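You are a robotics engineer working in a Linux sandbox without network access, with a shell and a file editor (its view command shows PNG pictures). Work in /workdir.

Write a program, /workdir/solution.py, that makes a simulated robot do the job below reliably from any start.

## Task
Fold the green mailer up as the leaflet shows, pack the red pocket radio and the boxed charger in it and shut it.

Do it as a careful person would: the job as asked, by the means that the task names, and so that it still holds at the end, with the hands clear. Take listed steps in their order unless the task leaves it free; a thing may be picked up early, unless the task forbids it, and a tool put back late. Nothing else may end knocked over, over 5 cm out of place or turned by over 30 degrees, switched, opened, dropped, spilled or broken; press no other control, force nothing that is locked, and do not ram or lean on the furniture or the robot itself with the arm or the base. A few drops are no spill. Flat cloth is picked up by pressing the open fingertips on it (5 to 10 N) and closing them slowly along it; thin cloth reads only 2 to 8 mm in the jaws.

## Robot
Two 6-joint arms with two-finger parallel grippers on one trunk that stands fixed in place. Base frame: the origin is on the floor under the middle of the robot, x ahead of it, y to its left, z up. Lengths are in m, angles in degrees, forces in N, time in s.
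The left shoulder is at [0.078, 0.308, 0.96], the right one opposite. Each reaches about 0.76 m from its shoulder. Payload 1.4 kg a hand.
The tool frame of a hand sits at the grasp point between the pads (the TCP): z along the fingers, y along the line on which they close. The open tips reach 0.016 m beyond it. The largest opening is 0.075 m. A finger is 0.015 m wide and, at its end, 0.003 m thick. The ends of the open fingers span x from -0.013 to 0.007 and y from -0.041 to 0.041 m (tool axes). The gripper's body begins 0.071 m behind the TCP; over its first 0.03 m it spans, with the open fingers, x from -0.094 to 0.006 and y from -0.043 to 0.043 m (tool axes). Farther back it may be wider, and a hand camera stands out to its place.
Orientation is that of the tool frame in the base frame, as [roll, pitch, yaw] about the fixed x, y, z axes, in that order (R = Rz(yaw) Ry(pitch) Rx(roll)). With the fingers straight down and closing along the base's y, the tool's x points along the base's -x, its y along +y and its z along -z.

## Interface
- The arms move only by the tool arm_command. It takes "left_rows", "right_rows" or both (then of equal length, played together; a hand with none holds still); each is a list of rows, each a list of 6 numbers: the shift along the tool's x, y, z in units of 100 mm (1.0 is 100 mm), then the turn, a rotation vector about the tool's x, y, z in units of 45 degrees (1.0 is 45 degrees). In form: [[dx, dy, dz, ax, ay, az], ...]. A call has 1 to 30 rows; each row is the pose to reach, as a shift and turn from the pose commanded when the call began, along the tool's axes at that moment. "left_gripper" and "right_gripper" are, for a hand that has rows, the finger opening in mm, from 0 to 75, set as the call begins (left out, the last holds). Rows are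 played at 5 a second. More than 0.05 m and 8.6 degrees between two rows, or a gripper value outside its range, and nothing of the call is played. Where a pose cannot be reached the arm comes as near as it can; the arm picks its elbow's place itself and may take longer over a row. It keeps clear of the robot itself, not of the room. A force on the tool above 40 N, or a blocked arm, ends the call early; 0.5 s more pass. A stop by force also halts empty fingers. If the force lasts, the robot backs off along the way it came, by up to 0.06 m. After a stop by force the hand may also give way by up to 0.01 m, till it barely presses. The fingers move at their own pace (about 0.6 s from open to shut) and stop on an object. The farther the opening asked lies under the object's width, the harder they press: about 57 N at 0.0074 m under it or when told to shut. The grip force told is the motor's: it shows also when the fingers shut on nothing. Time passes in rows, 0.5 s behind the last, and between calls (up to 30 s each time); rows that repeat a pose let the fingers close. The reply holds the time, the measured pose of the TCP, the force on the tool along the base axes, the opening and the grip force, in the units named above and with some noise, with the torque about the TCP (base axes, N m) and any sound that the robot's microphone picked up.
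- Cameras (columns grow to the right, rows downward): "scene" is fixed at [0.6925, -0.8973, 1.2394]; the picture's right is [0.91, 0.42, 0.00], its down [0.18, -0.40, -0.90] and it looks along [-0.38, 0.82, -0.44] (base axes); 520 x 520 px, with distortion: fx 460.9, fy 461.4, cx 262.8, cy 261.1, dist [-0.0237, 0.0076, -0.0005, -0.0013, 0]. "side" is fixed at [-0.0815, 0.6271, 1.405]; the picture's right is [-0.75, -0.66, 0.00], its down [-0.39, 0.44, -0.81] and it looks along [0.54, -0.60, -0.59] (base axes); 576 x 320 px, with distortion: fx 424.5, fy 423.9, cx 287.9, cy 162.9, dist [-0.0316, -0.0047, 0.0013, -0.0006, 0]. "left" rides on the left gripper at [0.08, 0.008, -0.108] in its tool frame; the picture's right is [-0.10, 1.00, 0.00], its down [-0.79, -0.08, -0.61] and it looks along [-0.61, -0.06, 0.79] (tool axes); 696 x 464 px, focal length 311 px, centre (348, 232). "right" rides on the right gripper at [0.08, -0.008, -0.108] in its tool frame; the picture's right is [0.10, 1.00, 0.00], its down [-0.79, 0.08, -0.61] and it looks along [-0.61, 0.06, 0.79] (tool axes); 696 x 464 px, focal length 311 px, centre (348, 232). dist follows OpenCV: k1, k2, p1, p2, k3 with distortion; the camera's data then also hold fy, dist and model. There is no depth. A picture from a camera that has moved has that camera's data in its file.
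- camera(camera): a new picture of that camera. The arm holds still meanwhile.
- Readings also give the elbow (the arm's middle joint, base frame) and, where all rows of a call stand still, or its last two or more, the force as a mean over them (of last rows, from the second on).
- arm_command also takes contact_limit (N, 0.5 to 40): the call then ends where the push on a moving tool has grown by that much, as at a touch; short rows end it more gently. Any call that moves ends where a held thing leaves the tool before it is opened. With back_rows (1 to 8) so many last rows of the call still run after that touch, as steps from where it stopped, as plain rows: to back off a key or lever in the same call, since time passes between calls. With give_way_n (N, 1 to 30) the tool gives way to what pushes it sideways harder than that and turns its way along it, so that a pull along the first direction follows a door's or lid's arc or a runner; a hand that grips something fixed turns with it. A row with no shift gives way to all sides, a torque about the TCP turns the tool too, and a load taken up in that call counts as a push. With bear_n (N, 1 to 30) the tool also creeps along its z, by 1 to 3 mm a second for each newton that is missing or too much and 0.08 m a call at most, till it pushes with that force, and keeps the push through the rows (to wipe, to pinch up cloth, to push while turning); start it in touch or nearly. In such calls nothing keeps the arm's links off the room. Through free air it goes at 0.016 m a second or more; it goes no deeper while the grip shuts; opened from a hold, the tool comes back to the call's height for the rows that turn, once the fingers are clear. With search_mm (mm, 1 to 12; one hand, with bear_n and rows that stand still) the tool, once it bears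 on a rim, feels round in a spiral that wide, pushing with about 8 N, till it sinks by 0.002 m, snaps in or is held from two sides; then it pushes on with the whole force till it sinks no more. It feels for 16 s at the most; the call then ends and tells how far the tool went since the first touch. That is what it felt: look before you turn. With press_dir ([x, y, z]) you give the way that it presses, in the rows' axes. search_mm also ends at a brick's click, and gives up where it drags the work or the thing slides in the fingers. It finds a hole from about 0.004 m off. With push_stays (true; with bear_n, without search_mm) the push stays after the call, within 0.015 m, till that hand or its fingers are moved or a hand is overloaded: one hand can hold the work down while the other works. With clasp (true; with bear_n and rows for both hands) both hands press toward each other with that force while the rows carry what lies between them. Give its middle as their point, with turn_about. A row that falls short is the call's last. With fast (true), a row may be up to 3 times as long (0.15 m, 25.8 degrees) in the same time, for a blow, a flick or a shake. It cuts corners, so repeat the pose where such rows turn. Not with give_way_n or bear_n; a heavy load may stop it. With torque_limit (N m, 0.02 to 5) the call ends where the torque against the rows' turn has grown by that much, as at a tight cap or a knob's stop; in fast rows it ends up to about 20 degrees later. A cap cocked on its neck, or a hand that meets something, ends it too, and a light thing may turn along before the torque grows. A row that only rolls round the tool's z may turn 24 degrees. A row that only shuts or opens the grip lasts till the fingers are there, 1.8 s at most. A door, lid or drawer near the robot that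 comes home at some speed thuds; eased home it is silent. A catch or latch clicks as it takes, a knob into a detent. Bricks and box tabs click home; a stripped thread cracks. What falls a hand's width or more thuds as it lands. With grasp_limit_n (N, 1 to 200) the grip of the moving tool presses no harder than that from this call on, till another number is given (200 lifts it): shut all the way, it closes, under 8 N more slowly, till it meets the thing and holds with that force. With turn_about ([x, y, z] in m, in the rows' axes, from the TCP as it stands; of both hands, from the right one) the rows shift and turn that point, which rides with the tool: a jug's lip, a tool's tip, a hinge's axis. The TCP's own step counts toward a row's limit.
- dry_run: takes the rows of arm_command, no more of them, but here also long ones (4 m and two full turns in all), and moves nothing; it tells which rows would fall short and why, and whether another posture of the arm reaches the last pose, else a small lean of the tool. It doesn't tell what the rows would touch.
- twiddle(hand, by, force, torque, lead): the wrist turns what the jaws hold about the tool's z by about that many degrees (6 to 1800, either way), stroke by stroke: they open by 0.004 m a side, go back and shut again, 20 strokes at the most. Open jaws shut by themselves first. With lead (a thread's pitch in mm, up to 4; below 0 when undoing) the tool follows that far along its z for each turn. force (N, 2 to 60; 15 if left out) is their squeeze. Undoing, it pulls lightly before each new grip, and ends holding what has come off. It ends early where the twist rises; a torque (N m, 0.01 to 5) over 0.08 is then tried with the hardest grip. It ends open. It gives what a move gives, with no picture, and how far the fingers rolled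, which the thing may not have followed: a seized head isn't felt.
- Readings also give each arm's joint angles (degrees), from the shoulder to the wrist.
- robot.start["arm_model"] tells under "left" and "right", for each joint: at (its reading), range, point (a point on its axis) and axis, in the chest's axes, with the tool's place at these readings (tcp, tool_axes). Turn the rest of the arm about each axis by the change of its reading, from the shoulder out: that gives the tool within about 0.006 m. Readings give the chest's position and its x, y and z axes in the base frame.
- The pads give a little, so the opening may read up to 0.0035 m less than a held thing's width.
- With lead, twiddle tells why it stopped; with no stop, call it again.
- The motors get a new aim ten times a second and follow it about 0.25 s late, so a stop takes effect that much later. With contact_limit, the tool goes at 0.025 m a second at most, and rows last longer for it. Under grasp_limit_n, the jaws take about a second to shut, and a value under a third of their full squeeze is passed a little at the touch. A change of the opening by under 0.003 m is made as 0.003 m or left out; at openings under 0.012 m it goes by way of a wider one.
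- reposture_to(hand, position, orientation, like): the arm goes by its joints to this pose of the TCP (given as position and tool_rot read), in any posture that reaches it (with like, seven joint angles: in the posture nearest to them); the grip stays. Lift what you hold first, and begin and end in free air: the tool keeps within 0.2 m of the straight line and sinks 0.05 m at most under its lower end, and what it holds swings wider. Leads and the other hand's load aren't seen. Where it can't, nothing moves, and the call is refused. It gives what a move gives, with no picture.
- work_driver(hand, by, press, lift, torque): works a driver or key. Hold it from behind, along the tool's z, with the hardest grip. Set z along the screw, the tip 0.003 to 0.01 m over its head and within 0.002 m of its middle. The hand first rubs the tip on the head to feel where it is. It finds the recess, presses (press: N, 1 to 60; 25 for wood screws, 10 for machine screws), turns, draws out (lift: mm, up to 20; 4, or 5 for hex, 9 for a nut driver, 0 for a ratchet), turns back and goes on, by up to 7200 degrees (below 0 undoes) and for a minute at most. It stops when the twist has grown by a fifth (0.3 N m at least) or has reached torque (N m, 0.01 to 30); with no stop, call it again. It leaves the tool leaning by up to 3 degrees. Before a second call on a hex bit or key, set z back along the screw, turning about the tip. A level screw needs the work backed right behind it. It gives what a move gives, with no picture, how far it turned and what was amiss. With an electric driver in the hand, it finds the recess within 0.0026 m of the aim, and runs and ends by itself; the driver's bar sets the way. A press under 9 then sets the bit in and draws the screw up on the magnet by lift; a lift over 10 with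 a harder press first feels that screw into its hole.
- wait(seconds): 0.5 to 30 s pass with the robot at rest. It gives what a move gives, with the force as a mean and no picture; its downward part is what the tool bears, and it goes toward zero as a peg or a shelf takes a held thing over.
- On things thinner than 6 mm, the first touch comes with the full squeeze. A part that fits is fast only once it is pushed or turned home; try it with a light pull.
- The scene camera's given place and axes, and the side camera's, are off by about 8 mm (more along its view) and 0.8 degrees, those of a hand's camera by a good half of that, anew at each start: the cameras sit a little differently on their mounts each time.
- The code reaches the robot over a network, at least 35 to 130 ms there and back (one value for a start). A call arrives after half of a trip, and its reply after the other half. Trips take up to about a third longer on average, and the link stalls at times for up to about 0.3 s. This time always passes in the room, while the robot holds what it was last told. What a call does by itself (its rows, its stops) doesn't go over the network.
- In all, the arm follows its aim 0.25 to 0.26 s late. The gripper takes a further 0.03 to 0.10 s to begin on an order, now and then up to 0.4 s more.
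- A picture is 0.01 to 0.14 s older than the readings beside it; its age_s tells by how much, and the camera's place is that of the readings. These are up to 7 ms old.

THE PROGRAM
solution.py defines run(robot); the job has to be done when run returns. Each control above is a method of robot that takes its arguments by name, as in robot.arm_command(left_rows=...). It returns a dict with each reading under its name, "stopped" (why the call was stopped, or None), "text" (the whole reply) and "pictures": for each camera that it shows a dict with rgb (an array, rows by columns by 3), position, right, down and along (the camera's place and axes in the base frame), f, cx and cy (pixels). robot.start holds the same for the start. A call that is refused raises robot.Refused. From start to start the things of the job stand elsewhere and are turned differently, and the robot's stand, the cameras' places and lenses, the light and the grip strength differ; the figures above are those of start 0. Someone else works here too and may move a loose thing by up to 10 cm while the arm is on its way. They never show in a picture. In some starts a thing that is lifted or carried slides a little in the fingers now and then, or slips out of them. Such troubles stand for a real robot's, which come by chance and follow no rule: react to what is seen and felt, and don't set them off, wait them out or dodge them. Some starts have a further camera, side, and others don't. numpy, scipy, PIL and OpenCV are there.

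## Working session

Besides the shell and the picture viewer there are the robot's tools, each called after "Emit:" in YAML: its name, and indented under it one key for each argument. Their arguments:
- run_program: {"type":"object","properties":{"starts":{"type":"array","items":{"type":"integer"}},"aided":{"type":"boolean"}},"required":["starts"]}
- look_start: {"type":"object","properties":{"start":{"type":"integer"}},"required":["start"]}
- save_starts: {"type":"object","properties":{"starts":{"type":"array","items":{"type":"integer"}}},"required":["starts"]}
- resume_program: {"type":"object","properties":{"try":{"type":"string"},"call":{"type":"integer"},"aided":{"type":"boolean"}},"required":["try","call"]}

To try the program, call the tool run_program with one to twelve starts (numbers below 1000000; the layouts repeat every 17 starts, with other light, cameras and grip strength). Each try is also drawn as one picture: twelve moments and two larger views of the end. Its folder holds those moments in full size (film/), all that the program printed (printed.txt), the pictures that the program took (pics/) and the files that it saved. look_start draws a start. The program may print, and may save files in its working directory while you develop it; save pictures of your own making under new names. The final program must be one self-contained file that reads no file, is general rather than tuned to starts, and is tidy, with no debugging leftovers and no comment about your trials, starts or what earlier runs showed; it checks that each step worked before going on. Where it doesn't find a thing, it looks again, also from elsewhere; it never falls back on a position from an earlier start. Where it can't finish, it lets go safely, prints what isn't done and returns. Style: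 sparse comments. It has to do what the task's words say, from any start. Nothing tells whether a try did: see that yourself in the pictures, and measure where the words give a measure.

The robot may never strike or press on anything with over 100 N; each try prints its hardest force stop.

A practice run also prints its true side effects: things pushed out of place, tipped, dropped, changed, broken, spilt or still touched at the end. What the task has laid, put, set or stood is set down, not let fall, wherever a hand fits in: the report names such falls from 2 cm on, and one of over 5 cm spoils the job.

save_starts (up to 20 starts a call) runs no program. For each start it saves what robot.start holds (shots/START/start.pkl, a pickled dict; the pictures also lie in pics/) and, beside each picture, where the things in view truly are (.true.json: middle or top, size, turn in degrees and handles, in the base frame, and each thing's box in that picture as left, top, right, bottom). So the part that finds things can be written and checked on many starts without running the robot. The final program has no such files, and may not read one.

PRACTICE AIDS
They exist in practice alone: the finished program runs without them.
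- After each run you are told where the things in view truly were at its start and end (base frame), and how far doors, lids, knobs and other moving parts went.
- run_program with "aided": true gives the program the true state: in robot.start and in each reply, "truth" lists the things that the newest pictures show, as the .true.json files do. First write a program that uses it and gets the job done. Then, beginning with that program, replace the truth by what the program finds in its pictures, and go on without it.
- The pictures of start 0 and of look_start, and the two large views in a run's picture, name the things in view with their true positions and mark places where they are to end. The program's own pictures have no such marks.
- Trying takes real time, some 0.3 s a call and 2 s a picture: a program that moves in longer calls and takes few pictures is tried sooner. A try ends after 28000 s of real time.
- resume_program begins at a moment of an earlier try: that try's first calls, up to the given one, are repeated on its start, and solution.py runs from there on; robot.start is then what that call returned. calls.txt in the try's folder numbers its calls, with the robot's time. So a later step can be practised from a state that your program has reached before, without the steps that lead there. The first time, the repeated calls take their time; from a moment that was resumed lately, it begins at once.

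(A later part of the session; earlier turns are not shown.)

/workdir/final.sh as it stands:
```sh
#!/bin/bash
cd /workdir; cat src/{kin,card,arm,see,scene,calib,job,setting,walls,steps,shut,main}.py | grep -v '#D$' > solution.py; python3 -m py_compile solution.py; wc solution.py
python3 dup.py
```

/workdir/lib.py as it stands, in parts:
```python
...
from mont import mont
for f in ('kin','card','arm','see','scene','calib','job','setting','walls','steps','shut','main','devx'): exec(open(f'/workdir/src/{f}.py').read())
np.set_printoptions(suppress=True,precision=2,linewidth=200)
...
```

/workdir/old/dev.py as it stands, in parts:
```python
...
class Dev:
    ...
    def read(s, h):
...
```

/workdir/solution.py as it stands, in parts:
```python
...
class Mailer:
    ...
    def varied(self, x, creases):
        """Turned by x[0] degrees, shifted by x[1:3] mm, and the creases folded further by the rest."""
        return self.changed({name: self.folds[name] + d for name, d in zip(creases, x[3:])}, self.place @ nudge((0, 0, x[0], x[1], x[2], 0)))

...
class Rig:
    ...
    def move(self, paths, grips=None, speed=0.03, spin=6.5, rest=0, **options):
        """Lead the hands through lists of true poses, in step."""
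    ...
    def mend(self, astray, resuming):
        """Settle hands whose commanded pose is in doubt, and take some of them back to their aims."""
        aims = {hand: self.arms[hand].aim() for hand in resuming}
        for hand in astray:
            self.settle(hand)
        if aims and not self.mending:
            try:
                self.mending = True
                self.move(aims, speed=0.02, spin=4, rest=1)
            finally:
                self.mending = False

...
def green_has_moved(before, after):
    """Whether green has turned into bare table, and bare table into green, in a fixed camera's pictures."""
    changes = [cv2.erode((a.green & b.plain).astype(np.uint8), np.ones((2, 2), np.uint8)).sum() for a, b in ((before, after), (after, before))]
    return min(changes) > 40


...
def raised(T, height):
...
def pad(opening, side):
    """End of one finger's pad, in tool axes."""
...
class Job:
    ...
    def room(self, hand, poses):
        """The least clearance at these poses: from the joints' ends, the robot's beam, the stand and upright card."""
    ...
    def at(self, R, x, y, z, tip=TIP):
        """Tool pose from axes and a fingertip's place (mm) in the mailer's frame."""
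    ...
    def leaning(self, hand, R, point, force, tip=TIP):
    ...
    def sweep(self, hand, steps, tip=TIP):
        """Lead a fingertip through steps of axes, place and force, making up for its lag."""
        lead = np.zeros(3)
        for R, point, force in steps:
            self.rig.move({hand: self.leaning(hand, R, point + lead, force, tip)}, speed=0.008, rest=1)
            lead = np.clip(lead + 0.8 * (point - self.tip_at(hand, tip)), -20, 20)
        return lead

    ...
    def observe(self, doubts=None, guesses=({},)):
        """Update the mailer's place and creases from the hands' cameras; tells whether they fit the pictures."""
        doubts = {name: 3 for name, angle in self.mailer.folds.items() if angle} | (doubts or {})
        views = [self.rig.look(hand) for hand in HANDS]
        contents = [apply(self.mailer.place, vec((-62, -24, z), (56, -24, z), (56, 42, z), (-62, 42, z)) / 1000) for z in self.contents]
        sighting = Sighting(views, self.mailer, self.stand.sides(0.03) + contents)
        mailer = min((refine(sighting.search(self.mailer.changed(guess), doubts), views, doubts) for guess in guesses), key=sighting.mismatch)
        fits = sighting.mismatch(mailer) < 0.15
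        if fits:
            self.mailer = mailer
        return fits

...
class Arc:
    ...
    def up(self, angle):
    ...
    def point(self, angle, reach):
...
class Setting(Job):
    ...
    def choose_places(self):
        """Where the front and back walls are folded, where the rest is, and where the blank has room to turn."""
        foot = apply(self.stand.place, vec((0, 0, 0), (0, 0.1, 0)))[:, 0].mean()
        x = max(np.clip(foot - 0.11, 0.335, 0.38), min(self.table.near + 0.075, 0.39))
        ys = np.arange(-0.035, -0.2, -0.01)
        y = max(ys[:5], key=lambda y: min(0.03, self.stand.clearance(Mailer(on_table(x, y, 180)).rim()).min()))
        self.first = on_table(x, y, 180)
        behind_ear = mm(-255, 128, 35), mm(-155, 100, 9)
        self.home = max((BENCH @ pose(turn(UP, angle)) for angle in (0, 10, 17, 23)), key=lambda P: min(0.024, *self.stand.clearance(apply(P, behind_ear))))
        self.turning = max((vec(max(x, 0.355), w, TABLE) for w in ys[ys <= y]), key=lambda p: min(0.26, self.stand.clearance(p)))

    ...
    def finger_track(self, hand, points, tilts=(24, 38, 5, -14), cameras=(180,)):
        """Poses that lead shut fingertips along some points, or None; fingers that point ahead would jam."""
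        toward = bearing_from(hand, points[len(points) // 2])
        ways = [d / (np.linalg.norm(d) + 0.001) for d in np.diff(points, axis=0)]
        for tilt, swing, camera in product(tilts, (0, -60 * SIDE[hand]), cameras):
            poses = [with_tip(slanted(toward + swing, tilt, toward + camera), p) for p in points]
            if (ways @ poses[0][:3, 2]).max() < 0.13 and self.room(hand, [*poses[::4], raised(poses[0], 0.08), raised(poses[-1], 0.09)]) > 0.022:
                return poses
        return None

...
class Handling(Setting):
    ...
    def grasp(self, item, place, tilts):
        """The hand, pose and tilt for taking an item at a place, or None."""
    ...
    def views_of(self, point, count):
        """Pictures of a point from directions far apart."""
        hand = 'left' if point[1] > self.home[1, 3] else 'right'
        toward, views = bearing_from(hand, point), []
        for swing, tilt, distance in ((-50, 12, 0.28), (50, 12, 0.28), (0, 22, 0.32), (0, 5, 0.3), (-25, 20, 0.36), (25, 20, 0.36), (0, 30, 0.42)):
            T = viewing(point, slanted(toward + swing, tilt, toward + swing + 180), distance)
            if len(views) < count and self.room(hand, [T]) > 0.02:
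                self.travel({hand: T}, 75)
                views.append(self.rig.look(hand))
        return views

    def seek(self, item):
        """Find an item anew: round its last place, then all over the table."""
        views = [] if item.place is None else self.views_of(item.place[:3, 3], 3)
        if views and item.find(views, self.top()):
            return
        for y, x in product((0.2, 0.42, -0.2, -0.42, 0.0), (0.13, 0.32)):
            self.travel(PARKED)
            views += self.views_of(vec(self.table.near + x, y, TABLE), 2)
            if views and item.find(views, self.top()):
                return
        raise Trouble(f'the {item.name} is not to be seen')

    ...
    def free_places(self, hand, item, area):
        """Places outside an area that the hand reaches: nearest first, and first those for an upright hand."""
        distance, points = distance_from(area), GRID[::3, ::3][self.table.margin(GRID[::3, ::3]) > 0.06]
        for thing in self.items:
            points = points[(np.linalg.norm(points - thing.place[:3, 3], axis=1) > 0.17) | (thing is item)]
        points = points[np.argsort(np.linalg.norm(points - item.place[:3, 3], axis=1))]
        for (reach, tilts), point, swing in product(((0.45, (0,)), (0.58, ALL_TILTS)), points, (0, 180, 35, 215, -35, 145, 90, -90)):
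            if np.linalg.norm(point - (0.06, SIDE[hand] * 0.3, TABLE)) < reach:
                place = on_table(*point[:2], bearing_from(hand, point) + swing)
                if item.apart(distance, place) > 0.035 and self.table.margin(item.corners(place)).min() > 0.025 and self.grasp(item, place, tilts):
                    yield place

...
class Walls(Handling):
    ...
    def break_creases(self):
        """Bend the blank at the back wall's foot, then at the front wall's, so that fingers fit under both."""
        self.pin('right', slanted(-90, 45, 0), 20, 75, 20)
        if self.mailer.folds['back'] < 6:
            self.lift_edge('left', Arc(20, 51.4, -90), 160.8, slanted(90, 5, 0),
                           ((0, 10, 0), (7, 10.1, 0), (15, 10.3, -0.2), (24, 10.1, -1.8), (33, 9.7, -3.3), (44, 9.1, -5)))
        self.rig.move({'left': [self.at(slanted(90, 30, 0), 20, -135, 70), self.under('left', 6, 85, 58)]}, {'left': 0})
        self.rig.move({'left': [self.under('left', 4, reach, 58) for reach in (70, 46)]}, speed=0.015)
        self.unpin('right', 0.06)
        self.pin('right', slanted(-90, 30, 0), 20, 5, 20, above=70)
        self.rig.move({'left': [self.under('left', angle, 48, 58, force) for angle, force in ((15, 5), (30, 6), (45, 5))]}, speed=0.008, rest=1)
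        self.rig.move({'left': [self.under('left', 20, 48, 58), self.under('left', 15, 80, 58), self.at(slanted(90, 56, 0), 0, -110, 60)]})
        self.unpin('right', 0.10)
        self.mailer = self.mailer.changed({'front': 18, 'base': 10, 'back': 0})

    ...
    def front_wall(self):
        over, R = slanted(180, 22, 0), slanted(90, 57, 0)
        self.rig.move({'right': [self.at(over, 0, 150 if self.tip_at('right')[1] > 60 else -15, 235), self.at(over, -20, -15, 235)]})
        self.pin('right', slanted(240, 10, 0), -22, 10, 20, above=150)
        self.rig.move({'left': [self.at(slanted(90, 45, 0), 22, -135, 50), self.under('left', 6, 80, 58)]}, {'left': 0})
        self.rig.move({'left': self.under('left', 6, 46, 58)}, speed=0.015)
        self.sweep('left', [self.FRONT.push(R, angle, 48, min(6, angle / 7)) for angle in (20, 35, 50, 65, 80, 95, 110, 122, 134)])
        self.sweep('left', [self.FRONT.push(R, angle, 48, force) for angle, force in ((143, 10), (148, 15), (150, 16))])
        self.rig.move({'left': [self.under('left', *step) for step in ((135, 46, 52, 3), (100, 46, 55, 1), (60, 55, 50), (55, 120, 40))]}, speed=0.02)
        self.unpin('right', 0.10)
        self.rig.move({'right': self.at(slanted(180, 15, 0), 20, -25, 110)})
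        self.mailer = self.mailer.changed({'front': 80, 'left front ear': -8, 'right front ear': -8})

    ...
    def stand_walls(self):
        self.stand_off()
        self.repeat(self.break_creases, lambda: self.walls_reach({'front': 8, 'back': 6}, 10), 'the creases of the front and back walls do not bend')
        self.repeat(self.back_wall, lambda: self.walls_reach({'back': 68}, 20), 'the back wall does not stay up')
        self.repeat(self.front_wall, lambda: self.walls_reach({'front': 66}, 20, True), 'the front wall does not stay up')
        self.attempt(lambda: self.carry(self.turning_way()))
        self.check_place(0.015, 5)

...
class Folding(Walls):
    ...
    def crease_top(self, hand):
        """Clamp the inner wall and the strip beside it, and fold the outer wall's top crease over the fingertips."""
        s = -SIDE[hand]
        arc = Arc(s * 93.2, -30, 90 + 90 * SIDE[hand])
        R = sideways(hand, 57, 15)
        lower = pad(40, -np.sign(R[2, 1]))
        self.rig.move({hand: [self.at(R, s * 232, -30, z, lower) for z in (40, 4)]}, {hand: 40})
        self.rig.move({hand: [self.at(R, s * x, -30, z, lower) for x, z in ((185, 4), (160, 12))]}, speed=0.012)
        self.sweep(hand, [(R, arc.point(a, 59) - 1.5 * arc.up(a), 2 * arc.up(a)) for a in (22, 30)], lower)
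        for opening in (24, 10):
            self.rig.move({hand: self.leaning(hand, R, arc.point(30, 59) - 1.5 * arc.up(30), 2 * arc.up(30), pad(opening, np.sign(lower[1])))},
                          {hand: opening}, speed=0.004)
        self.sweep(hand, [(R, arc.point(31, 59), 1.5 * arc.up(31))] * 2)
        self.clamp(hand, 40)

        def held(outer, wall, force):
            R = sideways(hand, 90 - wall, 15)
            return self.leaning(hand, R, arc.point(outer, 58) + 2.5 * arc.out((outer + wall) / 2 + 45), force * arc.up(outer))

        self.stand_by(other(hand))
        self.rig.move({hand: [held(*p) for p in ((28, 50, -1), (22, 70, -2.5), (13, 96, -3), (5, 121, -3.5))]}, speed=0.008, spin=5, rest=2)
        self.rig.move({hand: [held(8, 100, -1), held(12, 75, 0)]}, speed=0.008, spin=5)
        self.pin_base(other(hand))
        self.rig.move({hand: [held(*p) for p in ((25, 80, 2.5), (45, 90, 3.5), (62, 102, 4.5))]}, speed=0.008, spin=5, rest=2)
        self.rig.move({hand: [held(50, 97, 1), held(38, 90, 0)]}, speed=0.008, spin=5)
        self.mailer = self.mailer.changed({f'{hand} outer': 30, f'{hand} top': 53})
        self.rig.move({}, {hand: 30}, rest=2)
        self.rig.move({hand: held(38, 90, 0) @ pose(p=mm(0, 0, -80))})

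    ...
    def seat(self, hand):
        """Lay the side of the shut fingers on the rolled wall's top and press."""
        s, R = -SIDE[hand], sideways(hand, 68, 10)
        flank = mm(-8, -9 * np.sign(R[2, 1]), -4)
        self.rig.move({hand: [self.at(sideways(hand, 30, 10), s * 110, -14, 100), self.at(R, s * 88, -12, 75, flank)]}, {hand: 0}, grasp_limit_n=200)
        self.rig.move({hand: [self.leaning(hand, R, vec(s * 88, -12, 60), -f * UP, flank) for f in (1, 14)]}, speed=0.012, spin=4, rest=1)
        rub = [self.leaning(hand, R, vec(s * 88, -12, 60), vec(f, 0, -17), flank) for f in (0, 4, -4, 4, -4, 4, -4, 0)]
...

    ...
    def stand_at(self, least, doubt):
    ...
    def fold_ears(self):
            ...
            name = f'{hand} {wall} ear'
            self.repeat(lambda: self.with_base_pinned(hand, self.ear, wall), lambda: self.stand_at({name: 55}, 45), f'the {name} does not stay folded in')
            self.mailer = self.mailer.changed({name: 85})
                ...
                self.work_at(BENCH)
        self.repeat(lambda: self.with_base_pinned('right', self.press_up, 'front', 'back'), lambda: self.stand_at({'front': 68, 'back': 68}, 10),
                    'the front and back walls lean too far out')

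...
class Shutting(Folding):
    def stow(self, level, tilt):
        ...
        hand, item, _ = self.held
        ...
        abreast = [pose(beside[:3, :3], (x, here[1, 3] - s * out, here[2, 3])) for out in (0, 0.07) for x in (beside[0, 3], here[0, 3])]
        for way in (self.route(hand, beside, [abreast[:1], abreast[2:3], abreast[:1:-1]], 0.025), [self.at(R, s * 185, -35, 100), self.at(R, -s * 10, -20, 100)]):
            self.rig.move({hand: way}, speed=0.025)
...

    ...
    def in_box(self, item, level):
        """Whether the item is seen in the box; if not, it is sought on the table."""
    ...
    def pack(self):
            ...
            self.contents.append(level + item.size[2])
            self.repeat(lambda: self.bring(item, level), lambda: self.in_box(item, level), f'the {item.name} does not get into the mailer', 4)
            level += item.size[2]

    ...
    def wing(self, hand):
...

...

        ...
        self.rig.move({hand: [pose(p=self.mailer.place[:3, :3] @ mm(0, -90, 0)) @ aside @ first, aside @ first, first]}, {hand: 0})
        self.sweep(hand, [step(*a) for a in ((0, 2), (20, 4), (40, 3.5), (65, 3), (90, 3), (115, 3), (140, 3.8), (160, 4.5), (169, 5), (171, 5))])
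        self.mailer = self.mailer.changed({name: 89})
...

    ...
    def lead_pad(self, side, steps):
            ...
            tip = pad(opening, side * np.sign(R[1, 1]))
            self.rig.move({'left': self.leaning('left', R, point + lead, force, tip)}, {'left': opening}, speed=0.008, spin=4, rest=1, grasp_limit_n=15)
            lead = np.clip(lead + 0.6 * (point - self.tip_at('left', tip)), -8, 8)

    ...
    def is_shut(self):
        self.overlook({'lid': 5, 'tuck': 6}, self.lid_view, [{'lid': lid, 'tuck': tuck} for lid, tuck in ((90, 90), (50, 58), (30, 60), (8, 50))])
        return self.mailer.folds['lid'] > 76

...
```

```bash
cd /workdir && cp solution.py tmp/before.py && python3 - <<'EOF'
def brk(f,before,after,col):
    p=f'src/{f}.py'; s=open(p).read(); a=before+' '+after; assert s.count(a)==1,(f,a,s.count(a))
    open(p,'w').write(s.replace(a,before+'\n'+' '*col+after))
def sub(f,a,b):
    p=f'src/{f}.py'; s=open(p).read(); assert s.count(a)==1,(f,a); open(p,'w').write(s.replace(a,b))
brk('card',"zip(creases, x[3:])},","self.place @ nudge",28)
brk('see',"np.uint8)).sum()","for a, b in ((before",15)
brk('job',"for guess in guesses),","key=sighting",21)
brk('setting',"(0, 10, 17, 23)),","key=lambda P",24)
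sub('setting',"""            if (ways @ poses[0][:3, 2]).max() < 0.13 and self.room(hand, [*poses[::4], raised(poses[0], 0.08), raised(poses[-1], 0.09)]) > 0.022:
""","""            passed = [*poses[::4], raised(poses[0], 0.08), raised(poses[-1], 0.09)]
            if (ways @ poses[0][:3, 2]).max() < 0.13 and self.room(hand, passed) > 0.022:
""")
brk('setting',"(0, 5, 0.3),","(-25, 20, 0.36)",38)
sub('setting',".min() > 0.025 and self.grasp(item, place, tilts):",".min() > 0.025 \\\n                        and self.grasp(item, place, tilts):")
brk('walls',"(30, 6), (45, 5))]},","speed=0.008",22)
brk('walls',"(55, 120, 40))]},","speed=0.02",22)
brk('walls',"'back': 6}, 10),","'the creases",20)
sub('steps',"""            self.rig.move({hand: self.leaning(hand, R, arc.point(30, 59) - 1.5 * arc.up(30), 2 * arc.up(30), pad(opening, np.sign(lower[1])))},
                          {hand: opening}, speed=0.004)
""","""            T = self.leaning(hand, R, arc.point(30, 59) - 1.5 * arc.up(30), 2 * arc.up(30), pad(opening, np.sign(lower[1])))
            self.rig.move({hand: T}, {hand: opening}, speed=0.004)
""")
brk('steps',"-12, 75, flank)]},","{hand: 0}, grasp",22)
brk('steps',"{name: 55}, 45),","f'the {name} does",24)
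sub('steps',"""'front', 'back'), lambda: self.stand_at({'front': 68, 'back': 68}, 10),
                    'the front""","""'front', 'back'),
                    lambda: self.stand_at({'front': 68, 'back': 68}, 10), 'the front""")
brk('shut',"abreast[:1:-1]], 0.025),","[self.at(R, s * 185",20)
brk('shut',"self.in_box(item, level),","f'the {item.name}",24)
brk('shut',"(90, 3), (115, 3),","(140, 3.8)",45)
brk('shut',"force, tip)}, {'left': opening},","speed=0.008",26)
brk('shut',"'tuck': 6}, self.lid_view,","[{'lid': lid",22)
EOF
./final.sh; python3 - <<'EOF'
import ast,difflib
a,b=(ast.unparse(ast.parse(open(f).read())).split('\n') for f in ('/workdir/tmp/before.py','/workdir/solution.py'))
print('\n'.join(l[:170] for l in difflib.unified_diff(a,b,lineterm='',n=0)))
EOF
rm -rf src_092; cp -r src src_092; cp solution.py final_092.py
```

```text
  2079  12834 104781 solution.py
--- 
+++ 
@@ -1199 +1199,2 @@
-            if (ways @ poses[0][:3, 2]).max() < 0.13 and self.room(hand, [*poses[::4], raised(poses[0], 0.08), raised(poses[-1], 0.09)]) > 0.022:
+            passed = [*poses[::4], raised(poses[0], 0.08), raised(poses[-1], 0.09)]
+            if (ways @ poses[0][:3, 2]).max() < 0.13 and self.room(hand, passed) > 0.022:
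@@ -1587 +1588,2 @@
-            self.rig.move({hand: self.leaning(hand, R, arc.point(30, 59) - 1.5 * arc.up(30), 2 * arc.up(30), pad(opening, np.sign(lower[1])))}, {hand: opening}, speed=0.
+            T = self.leaning(hand, R, arc.point(30, 59) - 1.5 * arc.up(30), 2 * arc.up(30), pad(opening, np.sign(lower[1])))
+            self.rig.move({hand: T}, {hand: opening}, speed=0.004)
```

Emit:
run_program:
  starts: [82,83,84,85,86,1003,2011,3027,4040,5056,6069,7084]
  aided: false

```text
start 82: the program ran to its end; ended at 1042 s after 550 calls; force stops 0; side effects: none; picture: runs/092_start82/film.png
truly, at the start (base frame, m): green mailer middle [0.422, 0.001, 0.741], turned -152.0 degrees; red pocket radio middle [0.329, -0.261, 0.749], turned 49.0 degrees; green mailer inside top [0.424, -0.003, 0.743], turned -152.0 degrees; boxed charger middle [0.321, 0.423, 0.748], turned 126.0 degrees; green mailer right back ear middle [0.359, -0.121, 0.741], turned to 0.0 degrees (shut 90.0, open 0.0); green mailer right wall top middle [0.285, -0.071, 0.741], turned to -0.0 degrees (shut 90.0, open 0.0); green mailer right inner wall middle [0.257, -0.085, 0.741], turned to -0.0 degrees (shut 90.0, open 0.0); green mailer right outer wall middle [0.313, -0.056, 0.741], turned to -0.0 degrees (shut 90.0, open 0.0); green mailer front wall middle [0.385, 0.072, 0.741], turned to 0.0 degrees (shut 90.0, open 0.0); green mailer right front ear middle [0.286, 0.019, 0.741], turned to -0.0 degrees (shut 90.0, open 0.0); green mailer right lid wing middle [0.404, -0.189, 0.741], turned to 0.0 degrees (shut 90.0, open 0.0); green mailer back wall middle [0.459, -0.071, 0.741], turned to -0.0 degrees (shut 90.0, open 0.0); green mailer left front ear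 middle [0.485, 0.123, 0.741], turned to -0.0 degrees (shut 90.0, open 0.0); green mailer lid middle [0.496, -0.141, 0.741], turned to -0.0 degrees (shut 90.0, open 0.0); green mailer tuck flap middle [0.531, -0.207, 0.741], turned to -0.0 degrees (shut 90.0, open 0.0); green mailer left outer wall middle [0.531, 0.057, 0.741], turned to -0.0 degrees (shut 90.0, open 0.0)
truly, at the end (base frame, m): green mailer middle [0.36, -0.031, 0.741], turned -89.0 degrees; red pocket radio middle [0.368, -0.023, 0.752], turned 91.0 degrees; green mailer inside top [0.364, -0.031, 0.743], turned -89.0 degrees; boxed charger middle [0.37, -0.043, 0.769], turned -92.0 degrees; leaflet middle [0.562, 0.421, 0.873], turned -102.0 degrees; green mailer right wall top middle [0.361, -0.122, 0.799], turned to 94.8 degrees (shut 90.0, open 0.0); green mailer right front ear middle [0.331, -0.122, 0.769], turned to 89.4 degrees (shut 90.0, open 0.0); green mailer right outer wall middle [0.361, -0.125, 0.771], turned to 89.5 degrees (shut 90.0, open 0.0); green mailer right inner wall middle [0.361, -0.118, 0.771], turned to 84.5 degrees (shut 90.0, open 0.0); green mailer right lid wing middle [0.362, -0.112, 0.776], turned to 92.6 degrees (shut 90.0, open 0.0); green mailer right back ear middle [0.389, -0.121, 0.769], turned to 89.5 degrees (shut 90.0, open 0.0); green mailer left wall top middle [0.359, 0.059, 0.799], turned to 94.7 degrees (shut 90.0, open 0.0); green mailer left front ear middle [0.329, 0.058, 0.769], turned to 89.4 degrees (shut 90.0, open 0.0); green mailer left outer wall middle [0.359, 0.062, 0.771], turned to 89.6 degrees (shut 90.0, open 0.0); green mailer left inner wall middle [0.359, 0.055, 0.771], turned to 84.6 degrees (shut 90.0, open 0.0); green mailer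 left lid wing middle [0.36, 0.05, 0.776], turned to 92.3 degrees (shut 90.0, open 0.0)
truly, parts that move: green mailer right back ear turns from 90 (shut) to 0 (open) degrees: 0 at the start, -23.6 to 158 on the way, 89.5 at the end; green mailer right wall top turns from 90 (shut) to 0 (open) degrees: -0 at the start, -7.3 to 106.5 on the way, 94.8 at the end; green mailer right inner wall turns from 90 (shut) to 0 (open) degrees: -0 at the start, -1.3 to 109 on the way, 84.5 at the end; green mailer right outer wall turns from 90 (shut) to 0 (open) degrees: -0 at the start, -0 to 90.4 on the way, 89.5 at the end; green mailer front wall turns from 90 (shut) to 0 (open) degrees: 0 at the start, 0 to 146.5 on the way, 89.1 at the end; green mailer right front ear turns from 90 (shut) to 0 (open) degrees: -0 at the start, -27.4 to 171.9 on the way, 89.4 at the end; green mailer right lid wing turns from 90 (shut) to 0 (open) degrees: 0 at the start, -1.4 to 172 on the way, 92.6 at the end; green mailer back wall turns from 90 (shut) to 0 (open) degrees: -0 at the start, -0 to 147.7 on the way, 91.3 at the end

start 83: the program ran to its end; ended at 1064 s after 542 calls; force stops 0; side effects: none; picture: runs/092_start83/film.png
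truly, at the start (base frame, m): green mailer middle [0.492, -0.008, 0.741], turned 162.0 degrees; red pocket radio middle [0.48, -0.429, 0.749], turned 24.0 degrees; green mailer inside top [0.491, -0.012, 0.743], turned 162.0 degrees; boxed charger middle [0.46, 0.198, 0.748], turned -79.0 degrees; green mailer tuck flap middle [0.419, -0.231, 0.741], turned to -0.0 degrees (shut 90.0, open 0.0); leaflet middle [0.654, 0.356, 0.873], turned -96.0 degrees; green mailer right lid wing middle [0.345, -0.128, 0.741], turned to 0.0 degrees (shut 90.0, open 0.0); green mailer lid middle [0.443, -0.16, 0.741], turned to -0.0 degrees (shut 90.0, open 0.0); green mailer right front ear middle [0.41, 0.102, 0.741], turned to -0.0 degrees (shut 90.0, open 0.0)
truly, at the end (base frame, m): green mailer middle [0.374, -0.03, 0.741], turned -90.0 degrees; red pocket radio middle [0.383, -0.018, 0.752], turned 91.0 degrees; green mailer inside top [0.378, -0.03, 0.743], turned -90.0 degrees; boxed charger middle [0.383, -0.043, 0.769], turned 89.0 degrees; green mailer right wall top middle [0.374, -0.12, 0.799], turned to 94.8 degrees (shut 90.0, open 0.0); green mailer right front ear middle [0.344, -0.12, 0.769], turned to 89.4 degrees (shut 90.0, open 0.0); green mailer right outer wall middle [0.374, -0.124, 0.771], turned to 89.6 degrees (shut 90.0, open 0.0); green mailer right inner wall middle [0.374, -0.117, 0.771], turned to 84.5 degrees (shut 90.0, open 0.0); green mailer right lid wing middle [0.375, -0.113, 0.776], turned to 89.0 degrees (shut 90.0, open 0.0); green mailer right back ear middle [0.402, -0.12, 0.769], turned to 89.5 degrees (shut 90.0, open 0.0); leaflet middle [0.654, 0.356, 0.873], turned -96.0 degrees; green mailer left wall top middle [0.373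, 0.06, 0.799], turned to 94.4 degrees (shut 90.0, open 0.0); green mailer left front ear middle [0.344, 0.06, 0.769], turned to 89.4 degrees (shut 90.0, open 0.0); green mailer left outer wall middle [0.373, 0.063, 0.771], turned to 89.5 degrees (shut 90.0, open 0.0); green mailer left inner wall middle [0.373, 0.056, 0.771], turned to 84.9 degrees (shut 90.0, open 0.0); green mailer left lid wing middle [0.374, 0.051, 0.776], turned to 92.5 degrees (shut 90.0, open 0.0)
truly, parts that move: green mailer tuck flap turns from 90 (shut) to 0 (open) degrees: -0 at the start, -1.1 to 134.1 on the way, 88.2 at the end; green mailer right lid wing turns from 90 (shut) to 0 (open) degrees: 0 at the start, -1.9 to 167.1 on the way, 89 at the end; green mailer lid turns from 90 (shut) to 0 (open) degrees: -0 at the start, -3.1 to 91.3 on the way, 91.3 at the end; green mailer right front ear turns from 90 (shut) to 0 (open) degrees: -0 at the start, -29.9 to 171.8 on the way, 89.4 at the end; green mailer left lid wing turns from 90 (shut) to 0 (open) degrees: 0 at the start, -1.7 to 171.2 on the way, 92.5 at the end; green mailer right inner wall turns from 90 (shut) to 0 (open) degrees: -0 at the start, -1.3 to 108.7 on the way, 84.5 at the end; green mailer right back ear turns from 90 (shut) to 0 (open) degrees: 0 at the start, -23.6 to 155.8 on the way, 89.5 at the end; green mailer back wall turns from 90 (shut) to 0 (open) degrees: -0 at the start, -0 to 147.6 on the way, 91.3 at the end
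The radio did not stay in the fingers.

start 84: the program ran to its end; ended at 1076 s after 571 calls; force stops 0; side effects: none; picture: runs/092_start84/film.png
truly, at the start (base frame, m): green mailer middle [0.465, 0.009, 0.741], turned 61.0 degrees; red pocket radio middle [0.582, -0.351, 0.749], turned -176.0 degrees; green mailer inside top [0.461, 0.011, 0.743], turned 61.0 degrees; boxed charger middle [0.462, 0.285, 0.748], turned 22.0 degrees; green mailer lid middle [0.325, 0.087, 0.741], turned to -0.0 degrees (shut 90.0, open 0.0); green mailer tuck flap middle [0.26, 0.123, 0.741], turned to -0.0 degrees (shut 90.0, open 0.0); green mailer right lid wing middle [0.375, 0.177, 0.741], turned to 0.0 degrees (shut 90.0, open 0.0); green mailer back wall middle [0.394, 0.049, 0.741], turned to -0.0 degrees (shut 90.0, open 0.0); green mailer left lid wing middle [0.275, -0.003, 0.741], turned to 0.0 degrees (shut 90.0, open 0.0); green mailer right back ear middle [0.45, 0.146, 0.741], turned to 0.0 degrees (shut 90.0, open 0.0); green mailer left back ear middle [0.341, -0.05, 0.741], turned to 0.0 degrees (shut 90.0, open 0.0); green mailer right outer wall middle [0.524, 0.116, 0.741], turned to -0.0 degrees (shut 90.0, open 0.0); green mailer right wall top middle [0.54, 0.145, 0.741], turned to -0.0 degrees (shut 90.0, open 0.0); green mailer left outer wall middle [0.405, -0.098, 0.741], turned to -0.0 degrees (shut 90.0, open 0.0); green mailer right inner wall middle [0.555, 0.172, 0.741], turned to -0.0 degrees (shut 90.0, open 0.0); green mailer left wall top middle [0.389, -0.126, 0.741], turned to -0.0 degrees (shut 90.0, open 0.0)
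truly, at the end (base frame, m): green mailer middle [0.37, -0.041, 0.741], turned -91.0 degrees; red pocket radio middle [0.379, -0.029, 0.752], turned -91.0 degrees; green mailer inside top [0.374, -0.041, 0.743], turned -91.0 degrees; boxed charger middle [0.379, -0.053, 0.769], turned -91.0 degrees; green mailer right wall top middle [0.369, -0.131, 0.799], turned to 94.8 degrees (shut 90.0, open 0.0); green mailer right front ear middle [0.339, -0.13, 0.769], turned to 89.4 degrees (shut 90.0, open 0.0); green mailer right outer wall middle [0.369, -0.134, 0.771], turned to 89.5 degrees (shut 90.0, open 0.0); green mailer right inner wall middle [0.369, -0.127, 0.771], turned to 84.5 degrees (shut 90.0, open 0.0); green mailer right lid wing middle [0.37, -0.123, 0.776], turned to 89.2 degrees (shut 90.0, open 0.0); green mailer right back ear middle [0.397, -0.131, 0.769], turned to 89.5 degrees (shut 90.0, open 0.0); green mailer left wall top middle [0.372, 0.049, 0.799], turned to 94.8 degrees (shut 90.0, open 0.0); green mailer left front ear middle [0.343, 0.05, 0.769], turned to 89.4 degrees (shut 90.0, open 0.0); green mailer left outer wall middle [0.372, 0.053, 0.771], turned to 89.5 degrees (shut 90.0, open 0.0); green mailer left inner wall middle [0.372, 0.046, 0.771], turned to 84.5 degrees (shut 90.0, open 0.0); green mailer left lid wing middle [0.373, 0.04, 0.776], turned to 92.5 degrees (shut 90.0, open 0.0); green mailer left back ear middle [0.4, 0.049, 0.769], turned to 89.5 degrees (shut 90.0, open 0.0)
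truly, parts that move: green mailer lid turns from 90 (shut) to 0 (open) degrees: -0 at the start, -3.7 to 91.3 on the way, 91.3 at the end; green mailer tuck flap turns from 90 (shut) to 0 (open) degrees: -0 at the start, -1.6 to 128.9 on the way, 88.2 at the end; green mailer right lid wing turns from 90 (shut) to 0 (open) degrees: 0 at the start, -0.1 to 166.1 on the way, 89.2 at the end; green mailer back wall turns from 90 (shut) to 0 (open) degrees: -0 at the start, -0 to 148 on the way, 91.3 at the end; green mailer left lid wing turns from 90 (shut) to 0 (open) degrees: 0 at the start, -1.4 to 172 on the way, 92.5 at the end; green mailer right back ear turns from 90 (shut) to 0 (open) degrees: 0 at the start, -24.4 to 156.4 on the way, 89.5 at the end; green mailer left back ear turns from 90 (shut) to 0 (open) degrees: 0 at the start, -24.4 to 160 on the way, 89.5 at the end; green mailer right outer wall turns from 90 (shut) to 0 (open) degrees: -0 at the start, -0 to 90.4 on the way, 89.5 at the end

start 85: the program ran to its end; ended at 1148 s after 607 calls; force stops 0; side effects: none; picture: runs/092_start85/film.png
truly, at the start (base frame, m): green mailer middle [0.472, -0.104, 0.741], turned -95.0 degrees; red pocket radio middle [0.548, -0.313, 0.749], turned 49.0 degrees; green mailer inside top [0.476, -0.105, 0.743], turned -95.0 degrees; boxed charger middle [0.362, 0.16, 0.748], turned -160.0 degrees; leaflet middle [0.622, 0.309, 0.873], turned -86.0 degrees; green mailer right inner wall middle [0.457, -0.29, 0.741], turned to -0.0 degrees (shut 90.0, open 0.0); green mailer right wall top middle [0.459, -0.259, 0.741], turned to -0.0 degrees (shut 90.0, open 0.0); green mailer right front ear middle [0.384, -0.21, 0.741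], turned to -0.0 degrees (shut 90.0, open 0.0)
truly, at the end (base frame, m): green mailer middle [0.353, -0.035, 0.741], turned -91.0 degrees; red pocket radio middle [0.362, -0.028, 0.752], turned 90.0 degrees; green mailer inside top [0.357, -0.036, 0.743], turned -91.0 degrees; boxed charger middle [0.36, -0.05, 0.769], turned 89.0 degrees; green mailer right wall top middle [0.351, -0.126, 0.799], turned to 94.8 degrees (shut 90.0, open 0.0); green mailer right front ear middle [0.322, -0.125, 0.769], turned to 89.4 degrees (shut 90.0, open 0.0); green mailer right outer wall middle [0.351, -0.129, 0.771], turned to 89.5 degrees (shut 90.0, open 0.0); green mailer right inner wall middle [0.352, -0.122, 0.771], turned to 84.5 degrees (shut 90.0, open 0.0); green mailer right lid wing middle [0.353, -0.117, 0.776], turned to 90.6 degrees (shut 90.0, open 0.0); green mailer right back ear middle [0.38, -0.126, 0.769], turned to 89.5 degrees (shut 90.0, open 0.0); leaflet middle [0.622, 0.309, 0.873], turned -86.0 degrees; green mailer left wall top middle [0.355, 0.055, 0.799], turned to 94.0 degrees (shut 90.0, open 0.0); green mailer left front ear middle [0.326, 0.055, 0.769], turned to 89.4 degrees (shut 90.0, open 0.0); green mailer left outer wall middle [0.356, 0.058, 0.771], turned to 89.5 degrees (shut 90.0, open 0.0); green mailer left inner wall middle [0.355, 0.051, 0.771], turned to 85.3 degrees (shut 90.0, open 0.0); green mailer left lid wing middle [0.356, 0.046, 0.776], turned to 90.2 degrees (shut 90.0, open 0.0)
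truly, parts that move: green mailer right inner wall turns from 90 (shut) to 0 (open) degrees: -0 at the start, -1 to 109.5 on the way, 84.5 at the end; green mailer right wall top turns from 90 (shut) to 0 (open) degrees: -0 at the start, -6.5 to 99.6 on the way, 94.8 at the end; green mailer right front ear turns from 90 (shut) to 0 (open) degrees: -0 at the start, -27.9 to 171.9 on the way, 89.4 at the end; green mailer right outer wall turns from 90 (shut) to 0 (open) degrees: -0 at the start, -0 to 90.4 on the way, 89.5 at the end; green mailer right back ear turns from 90 (shut) to 0 (open) degrees: 0 at the start, -23 to 154.1 on the way, 89.5 at the end; green mailer front wall turns from 90 (shut) to 0 (open) degrees: 0 at the start, 0 to 147.1 on the way, 89.1 at the end; green mailer left inner wall turns from 90 (shut) to 0 (open) degrees: -0 at the start, -1.6 to 108.8 on the way, 85.3 at the end; green mailer right lid wing turns from 90 (shut) to 0 (open) degrees: 0 at the start, 0 to 169.4 on the way, 90.6 at the end
Not yet: the creases of the front and back walls do not bend.

start 86: the program ran to its end; ended at 1080 s after 555 calls; force stops 0; side effects: none; picture: runs/092_start86/film.png
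truly, at the start (base frame, m): green mailer middle [0.384, 0.005, 0.741], turned -78.0 degrees; red pocket radio middle [0.618, -0.226, 0.749], turned -123.0 degrees; green mailer inside top [0.388, 0.006, 0.743], turned -78.0 degrees; boxed charger middle [0.406, 0.428, 0.748], turned 91.0 degrees; green mailer left front ear middle [0.284, 0.099, 0.741], turned to -0.0 degrees (shut 90.0, open 0.0); green mailer left wall top middle [0.352, 0.157, 0.741], turned to -0.0 degrees (shut 90.0, open 0.0); green mailer left inner wall middle [0.346, 0.188, 0.741], turned to -0.0 degrees (shut 90.0, open 0.0); green mailer left outer wall middle [0.359, 0.125, 0.741], turned to -0.0 degrees (shut 90.0, open 0.0); green mailer left back ear middle [0.438, 0.131, 0.741], turned to 0.0 degrees (shut 90.0, open 0.0); green mailer front wall middle [0.306, -0.011, 0.741], turned to 0.0 degrees (shut 90.0, open 0.0); green mailer back wall middle [0.463, 0.022, 0.741], turned to -0.0 degrees (shut 90.0, open 0.0); green mailer left lid wing middle [0.519, 0.139, 0.741], turned to 0.0 degrees (shut 90.0, open 0.0); green mailer lid middle [0.54, 0.038, 0.741], turned to -0.0 degrees (shut 90.0, open 0.0); green mailer right front ear middle [0.33, -0.121, 0.741], turned to -0.0 degrees (shut 90.0, open 0.0); green mailer right inner wall middle [0.422, -0.177, 0.741], turned to -0.0 degrees (shut 90.0, open 0.0); green mailer right outer wall middle [0.409, -0.115, 0.741], turned to -0.0 degrees (shut 90.0, open 0.0)
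truly, at the end (base frame, m): green mailer middle [0.364, -0.033, 0.741], turned -90.0 degrees; red pocket radio middle [0.373, -0.026, 0.752], turned -90.0 degrees; green mailer inside top [0.368, -0.033, 0.743], turned -90.0 degrees; boxed charger middle [0.373, -0.046, 0.769], turned -93.0 degrees; green mailer right wall top middle [0.364, -0.123, 0.799], turned to 94.8 degrees (shut 90.0, open 0.0); green mailer right front ear middle [0.335, -0.123, 0.769], turned to 89.4 degrees (shut 90.0, open 0.0); green mailer right outer wall middle [0.364, -0.126, 0.771], turned to 89.6 degrees (shut 90.0, open 0.0); green mailer right inner wall middle [0.364, -0.119, 0.771], turned to 84.5 degrees (shut 90.0, open 0.0); green mailer right lid wing middle [0.365, -0.114, 0.776], turned to 92.8 degrees (shut 90.0, open 0.0); green mailer right back ear middle [0.392, -0.123, 0.769], turned to 89.5 degrees (shut 90.0, open 0.0); green mailer left wall top middle [0.363, 0.058, 0.799], turned to 94.7 degrees (shut 90.0, open 0.0); green mailer left front ear middle [0.334, 0.057, 0.769], turned to 89.4 degrees (shut 90.0, open 0.0); green mailer left outer wall middle [0.363, 0.061, 0.771], turned to 89.5 degrees (shut 90.0, open 0.0); green mailer left inner wall middle [0.363, 0.054, 0.771], turned to 84.6 degrees (shut 90.0, open 0.0); green mailer left lid wing middle [0.364, 0.048, 0.776], turned to 94.7 degrees (shut 90.0, open 0.0); green mailer left back ear middle [0.392, 0.058, 0.769], turned to 89.5 degrees (shut 90.0, open 0.0)
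truly, parts that move: green mailer left front ear turns from 90 (shut) to 0 (open) degrees: -0 at the start, -27.7 to 171.1 on the way, 89.4 at the end; green mailer left wall top turns from 90 (shut) to 0 (open) degrees: -0 at the start, -0 to 99.4 on the way, 94.7 at the end; green mailer left inner wall turns from 90 (shut) to 0 (open) degrees: -0 at the start, -1.9 to 109.1 on the way, 84.6 at the end; green mailer left outer wall turns from 90 (shut) to 0 (open) degrees: -0 at the start, -0 to 90.4 on the way, 89.5 at the end; green mailer left back ear turns from 90 (shut) to 0 (open) degrees: 0 at the start, -24.5 to 154.2 on the way, 89.5 at the end; green mailer front wall turns from 90 (shut) to 0 (open) degrees: 0 at the start, 0 to 146.6 on the way, 89.1 at the end; green mailer back wall turns from 90 (shut) to 0 (open) degrees: -0 at the start, -0 to 148.1 on the way, 91.3 at the end; green mailer left lid wing turns from 90 (shut) to 0 (open) degrees: 0 at the start, 0 to 172 on the way, 94.7 at the end

start 1003: the program ran to its end; ended at 1076 s after 560 calls; force stops 0; side effects: none; picture: runs/092_start1003/film.png
truly, at the start (base frame, m): green mailer middle [0.472, -0.104, 0.741], turned -95.0 degrees; red pocket radio middle [0.548, -0.313, 0.749], turned 49.0 degrees; green mailer inside top [0.476, -0.105, 0.743], turned -95.0 degrees; boxed charger middle [0.362, 0.16, 0.748], turned -160.0 degrees; green mailer left front ear middle [0.403, 0.014, 0.741], turned to -0.0 degrees (shut 90.0, open 0.0); green mailer front wall middle [0.392, -0.098, 0.741], turned to 0.0 degrees (shut 90.0, open 0.0); green mailer left outer wall middle [0.482, 0.018, 0.741], turned to -0.0 degrees (shut 90.0, open 0.0); green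 mailer left wall top middle [0.485, 0.05, 0.741], turned to -0.0 degrees (shut 90.0, open 0.0); green mailer left inner wall middle [0.488, 0.081, 0.741], turned to -0.0 degrees (shut 90.0, open 0.0); green mailer right front ear middle [0.384, -0.21, 0.741], turned to -0.0 degrees (shut 90.0, open 0.0); green mailer left back ear middle [0.56, 0.001, 0.741], turned to 0.0 degrees (shut 90.0, open 0.0); green mailer back wall middle [0.553, -0.111, 0.741], turned to -0.0 degrees (shut 90.0, open 0.0); green mailer right inner wall middle [0.457, -0.29, 0.741], turned to -0.0 degrees (shut 90.0, open 0.0); green mailer right outer wall middle [0.462, -0.226, 0.741], turned to -0.0 degrees (shut 90.0, open 0.0); green mailer right wall top middle [0.459, -0.259, 0.741], turned to -0.0 degrees (shut 90.0, open 0.0); green mailer left lid wing middle [0.64, -0.015, 0.741], turned to 0.0 degrees (shut 90.0, open 0.0)
truly, at the end (base frame, m): green mailer middle [0.354, -0.036, 0.741], turned -90.0 degrees; red pocket radio middle [0.362, -0.028, 0.752], turned 91.0 degrees; green mailer inside top [0.358, -0.035, 0.743], turned -90.0 degrees; boxed charger middle [0.361, -0.052, 0.769], turned 91.0 degrees; green mailer right wall top middle [0.354, -0.126, 0.799], turned to 94.8 degrees (shut 90.0, open 0.0); green mailer right outer wall middle [0.354, -0.129, 0.771], turned to 89.5 degrees (shut 90.0, open 0.0); green mailer right inner wall middle [0.354, -0.122, 0.771], turned to 84.5 degrees (shut 90.0, open 0.0); green mailer right lid wing middle [0.355, -0.117, 0.776], turned to 92.5 degrees (shut 90.0, open 0.0); green mailer right back ear middle [0.383, -0.126, 0.769], turned to 89.5 degrees (shut 90.0, open 0.0); leaflet middle [0.622, 0.309, 0.873], turned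 -86.0 degrees; green mailer left wall top middle [0.354, 0.055, 0.799], turned to 94.8 degrees (shut 90.0, open 0.0); green mailer left front ear middle [0.325, 0.055, 0.769], turned to 89.4 degrees (shut 90.0, open 0.0); green mailer left outer wall middle [0.354, 0.058, 0.771], turned to 89.5 degrees (shut 90.0, open 0.0); green mailer left inner wall middle [0.354, 0.051, 0.771], turned to 84.4 degrees (shut 90.0, open 0.0); green mailer left lid wing middle [0.355, 0.046, 0.776], turned to 90.1 degrees (shut 90.0, open 0.0); green mailer left back ear middle [0.382, 0.055, 0.769], turned to 89.5 degrees (shut 90.0, open 0.0)
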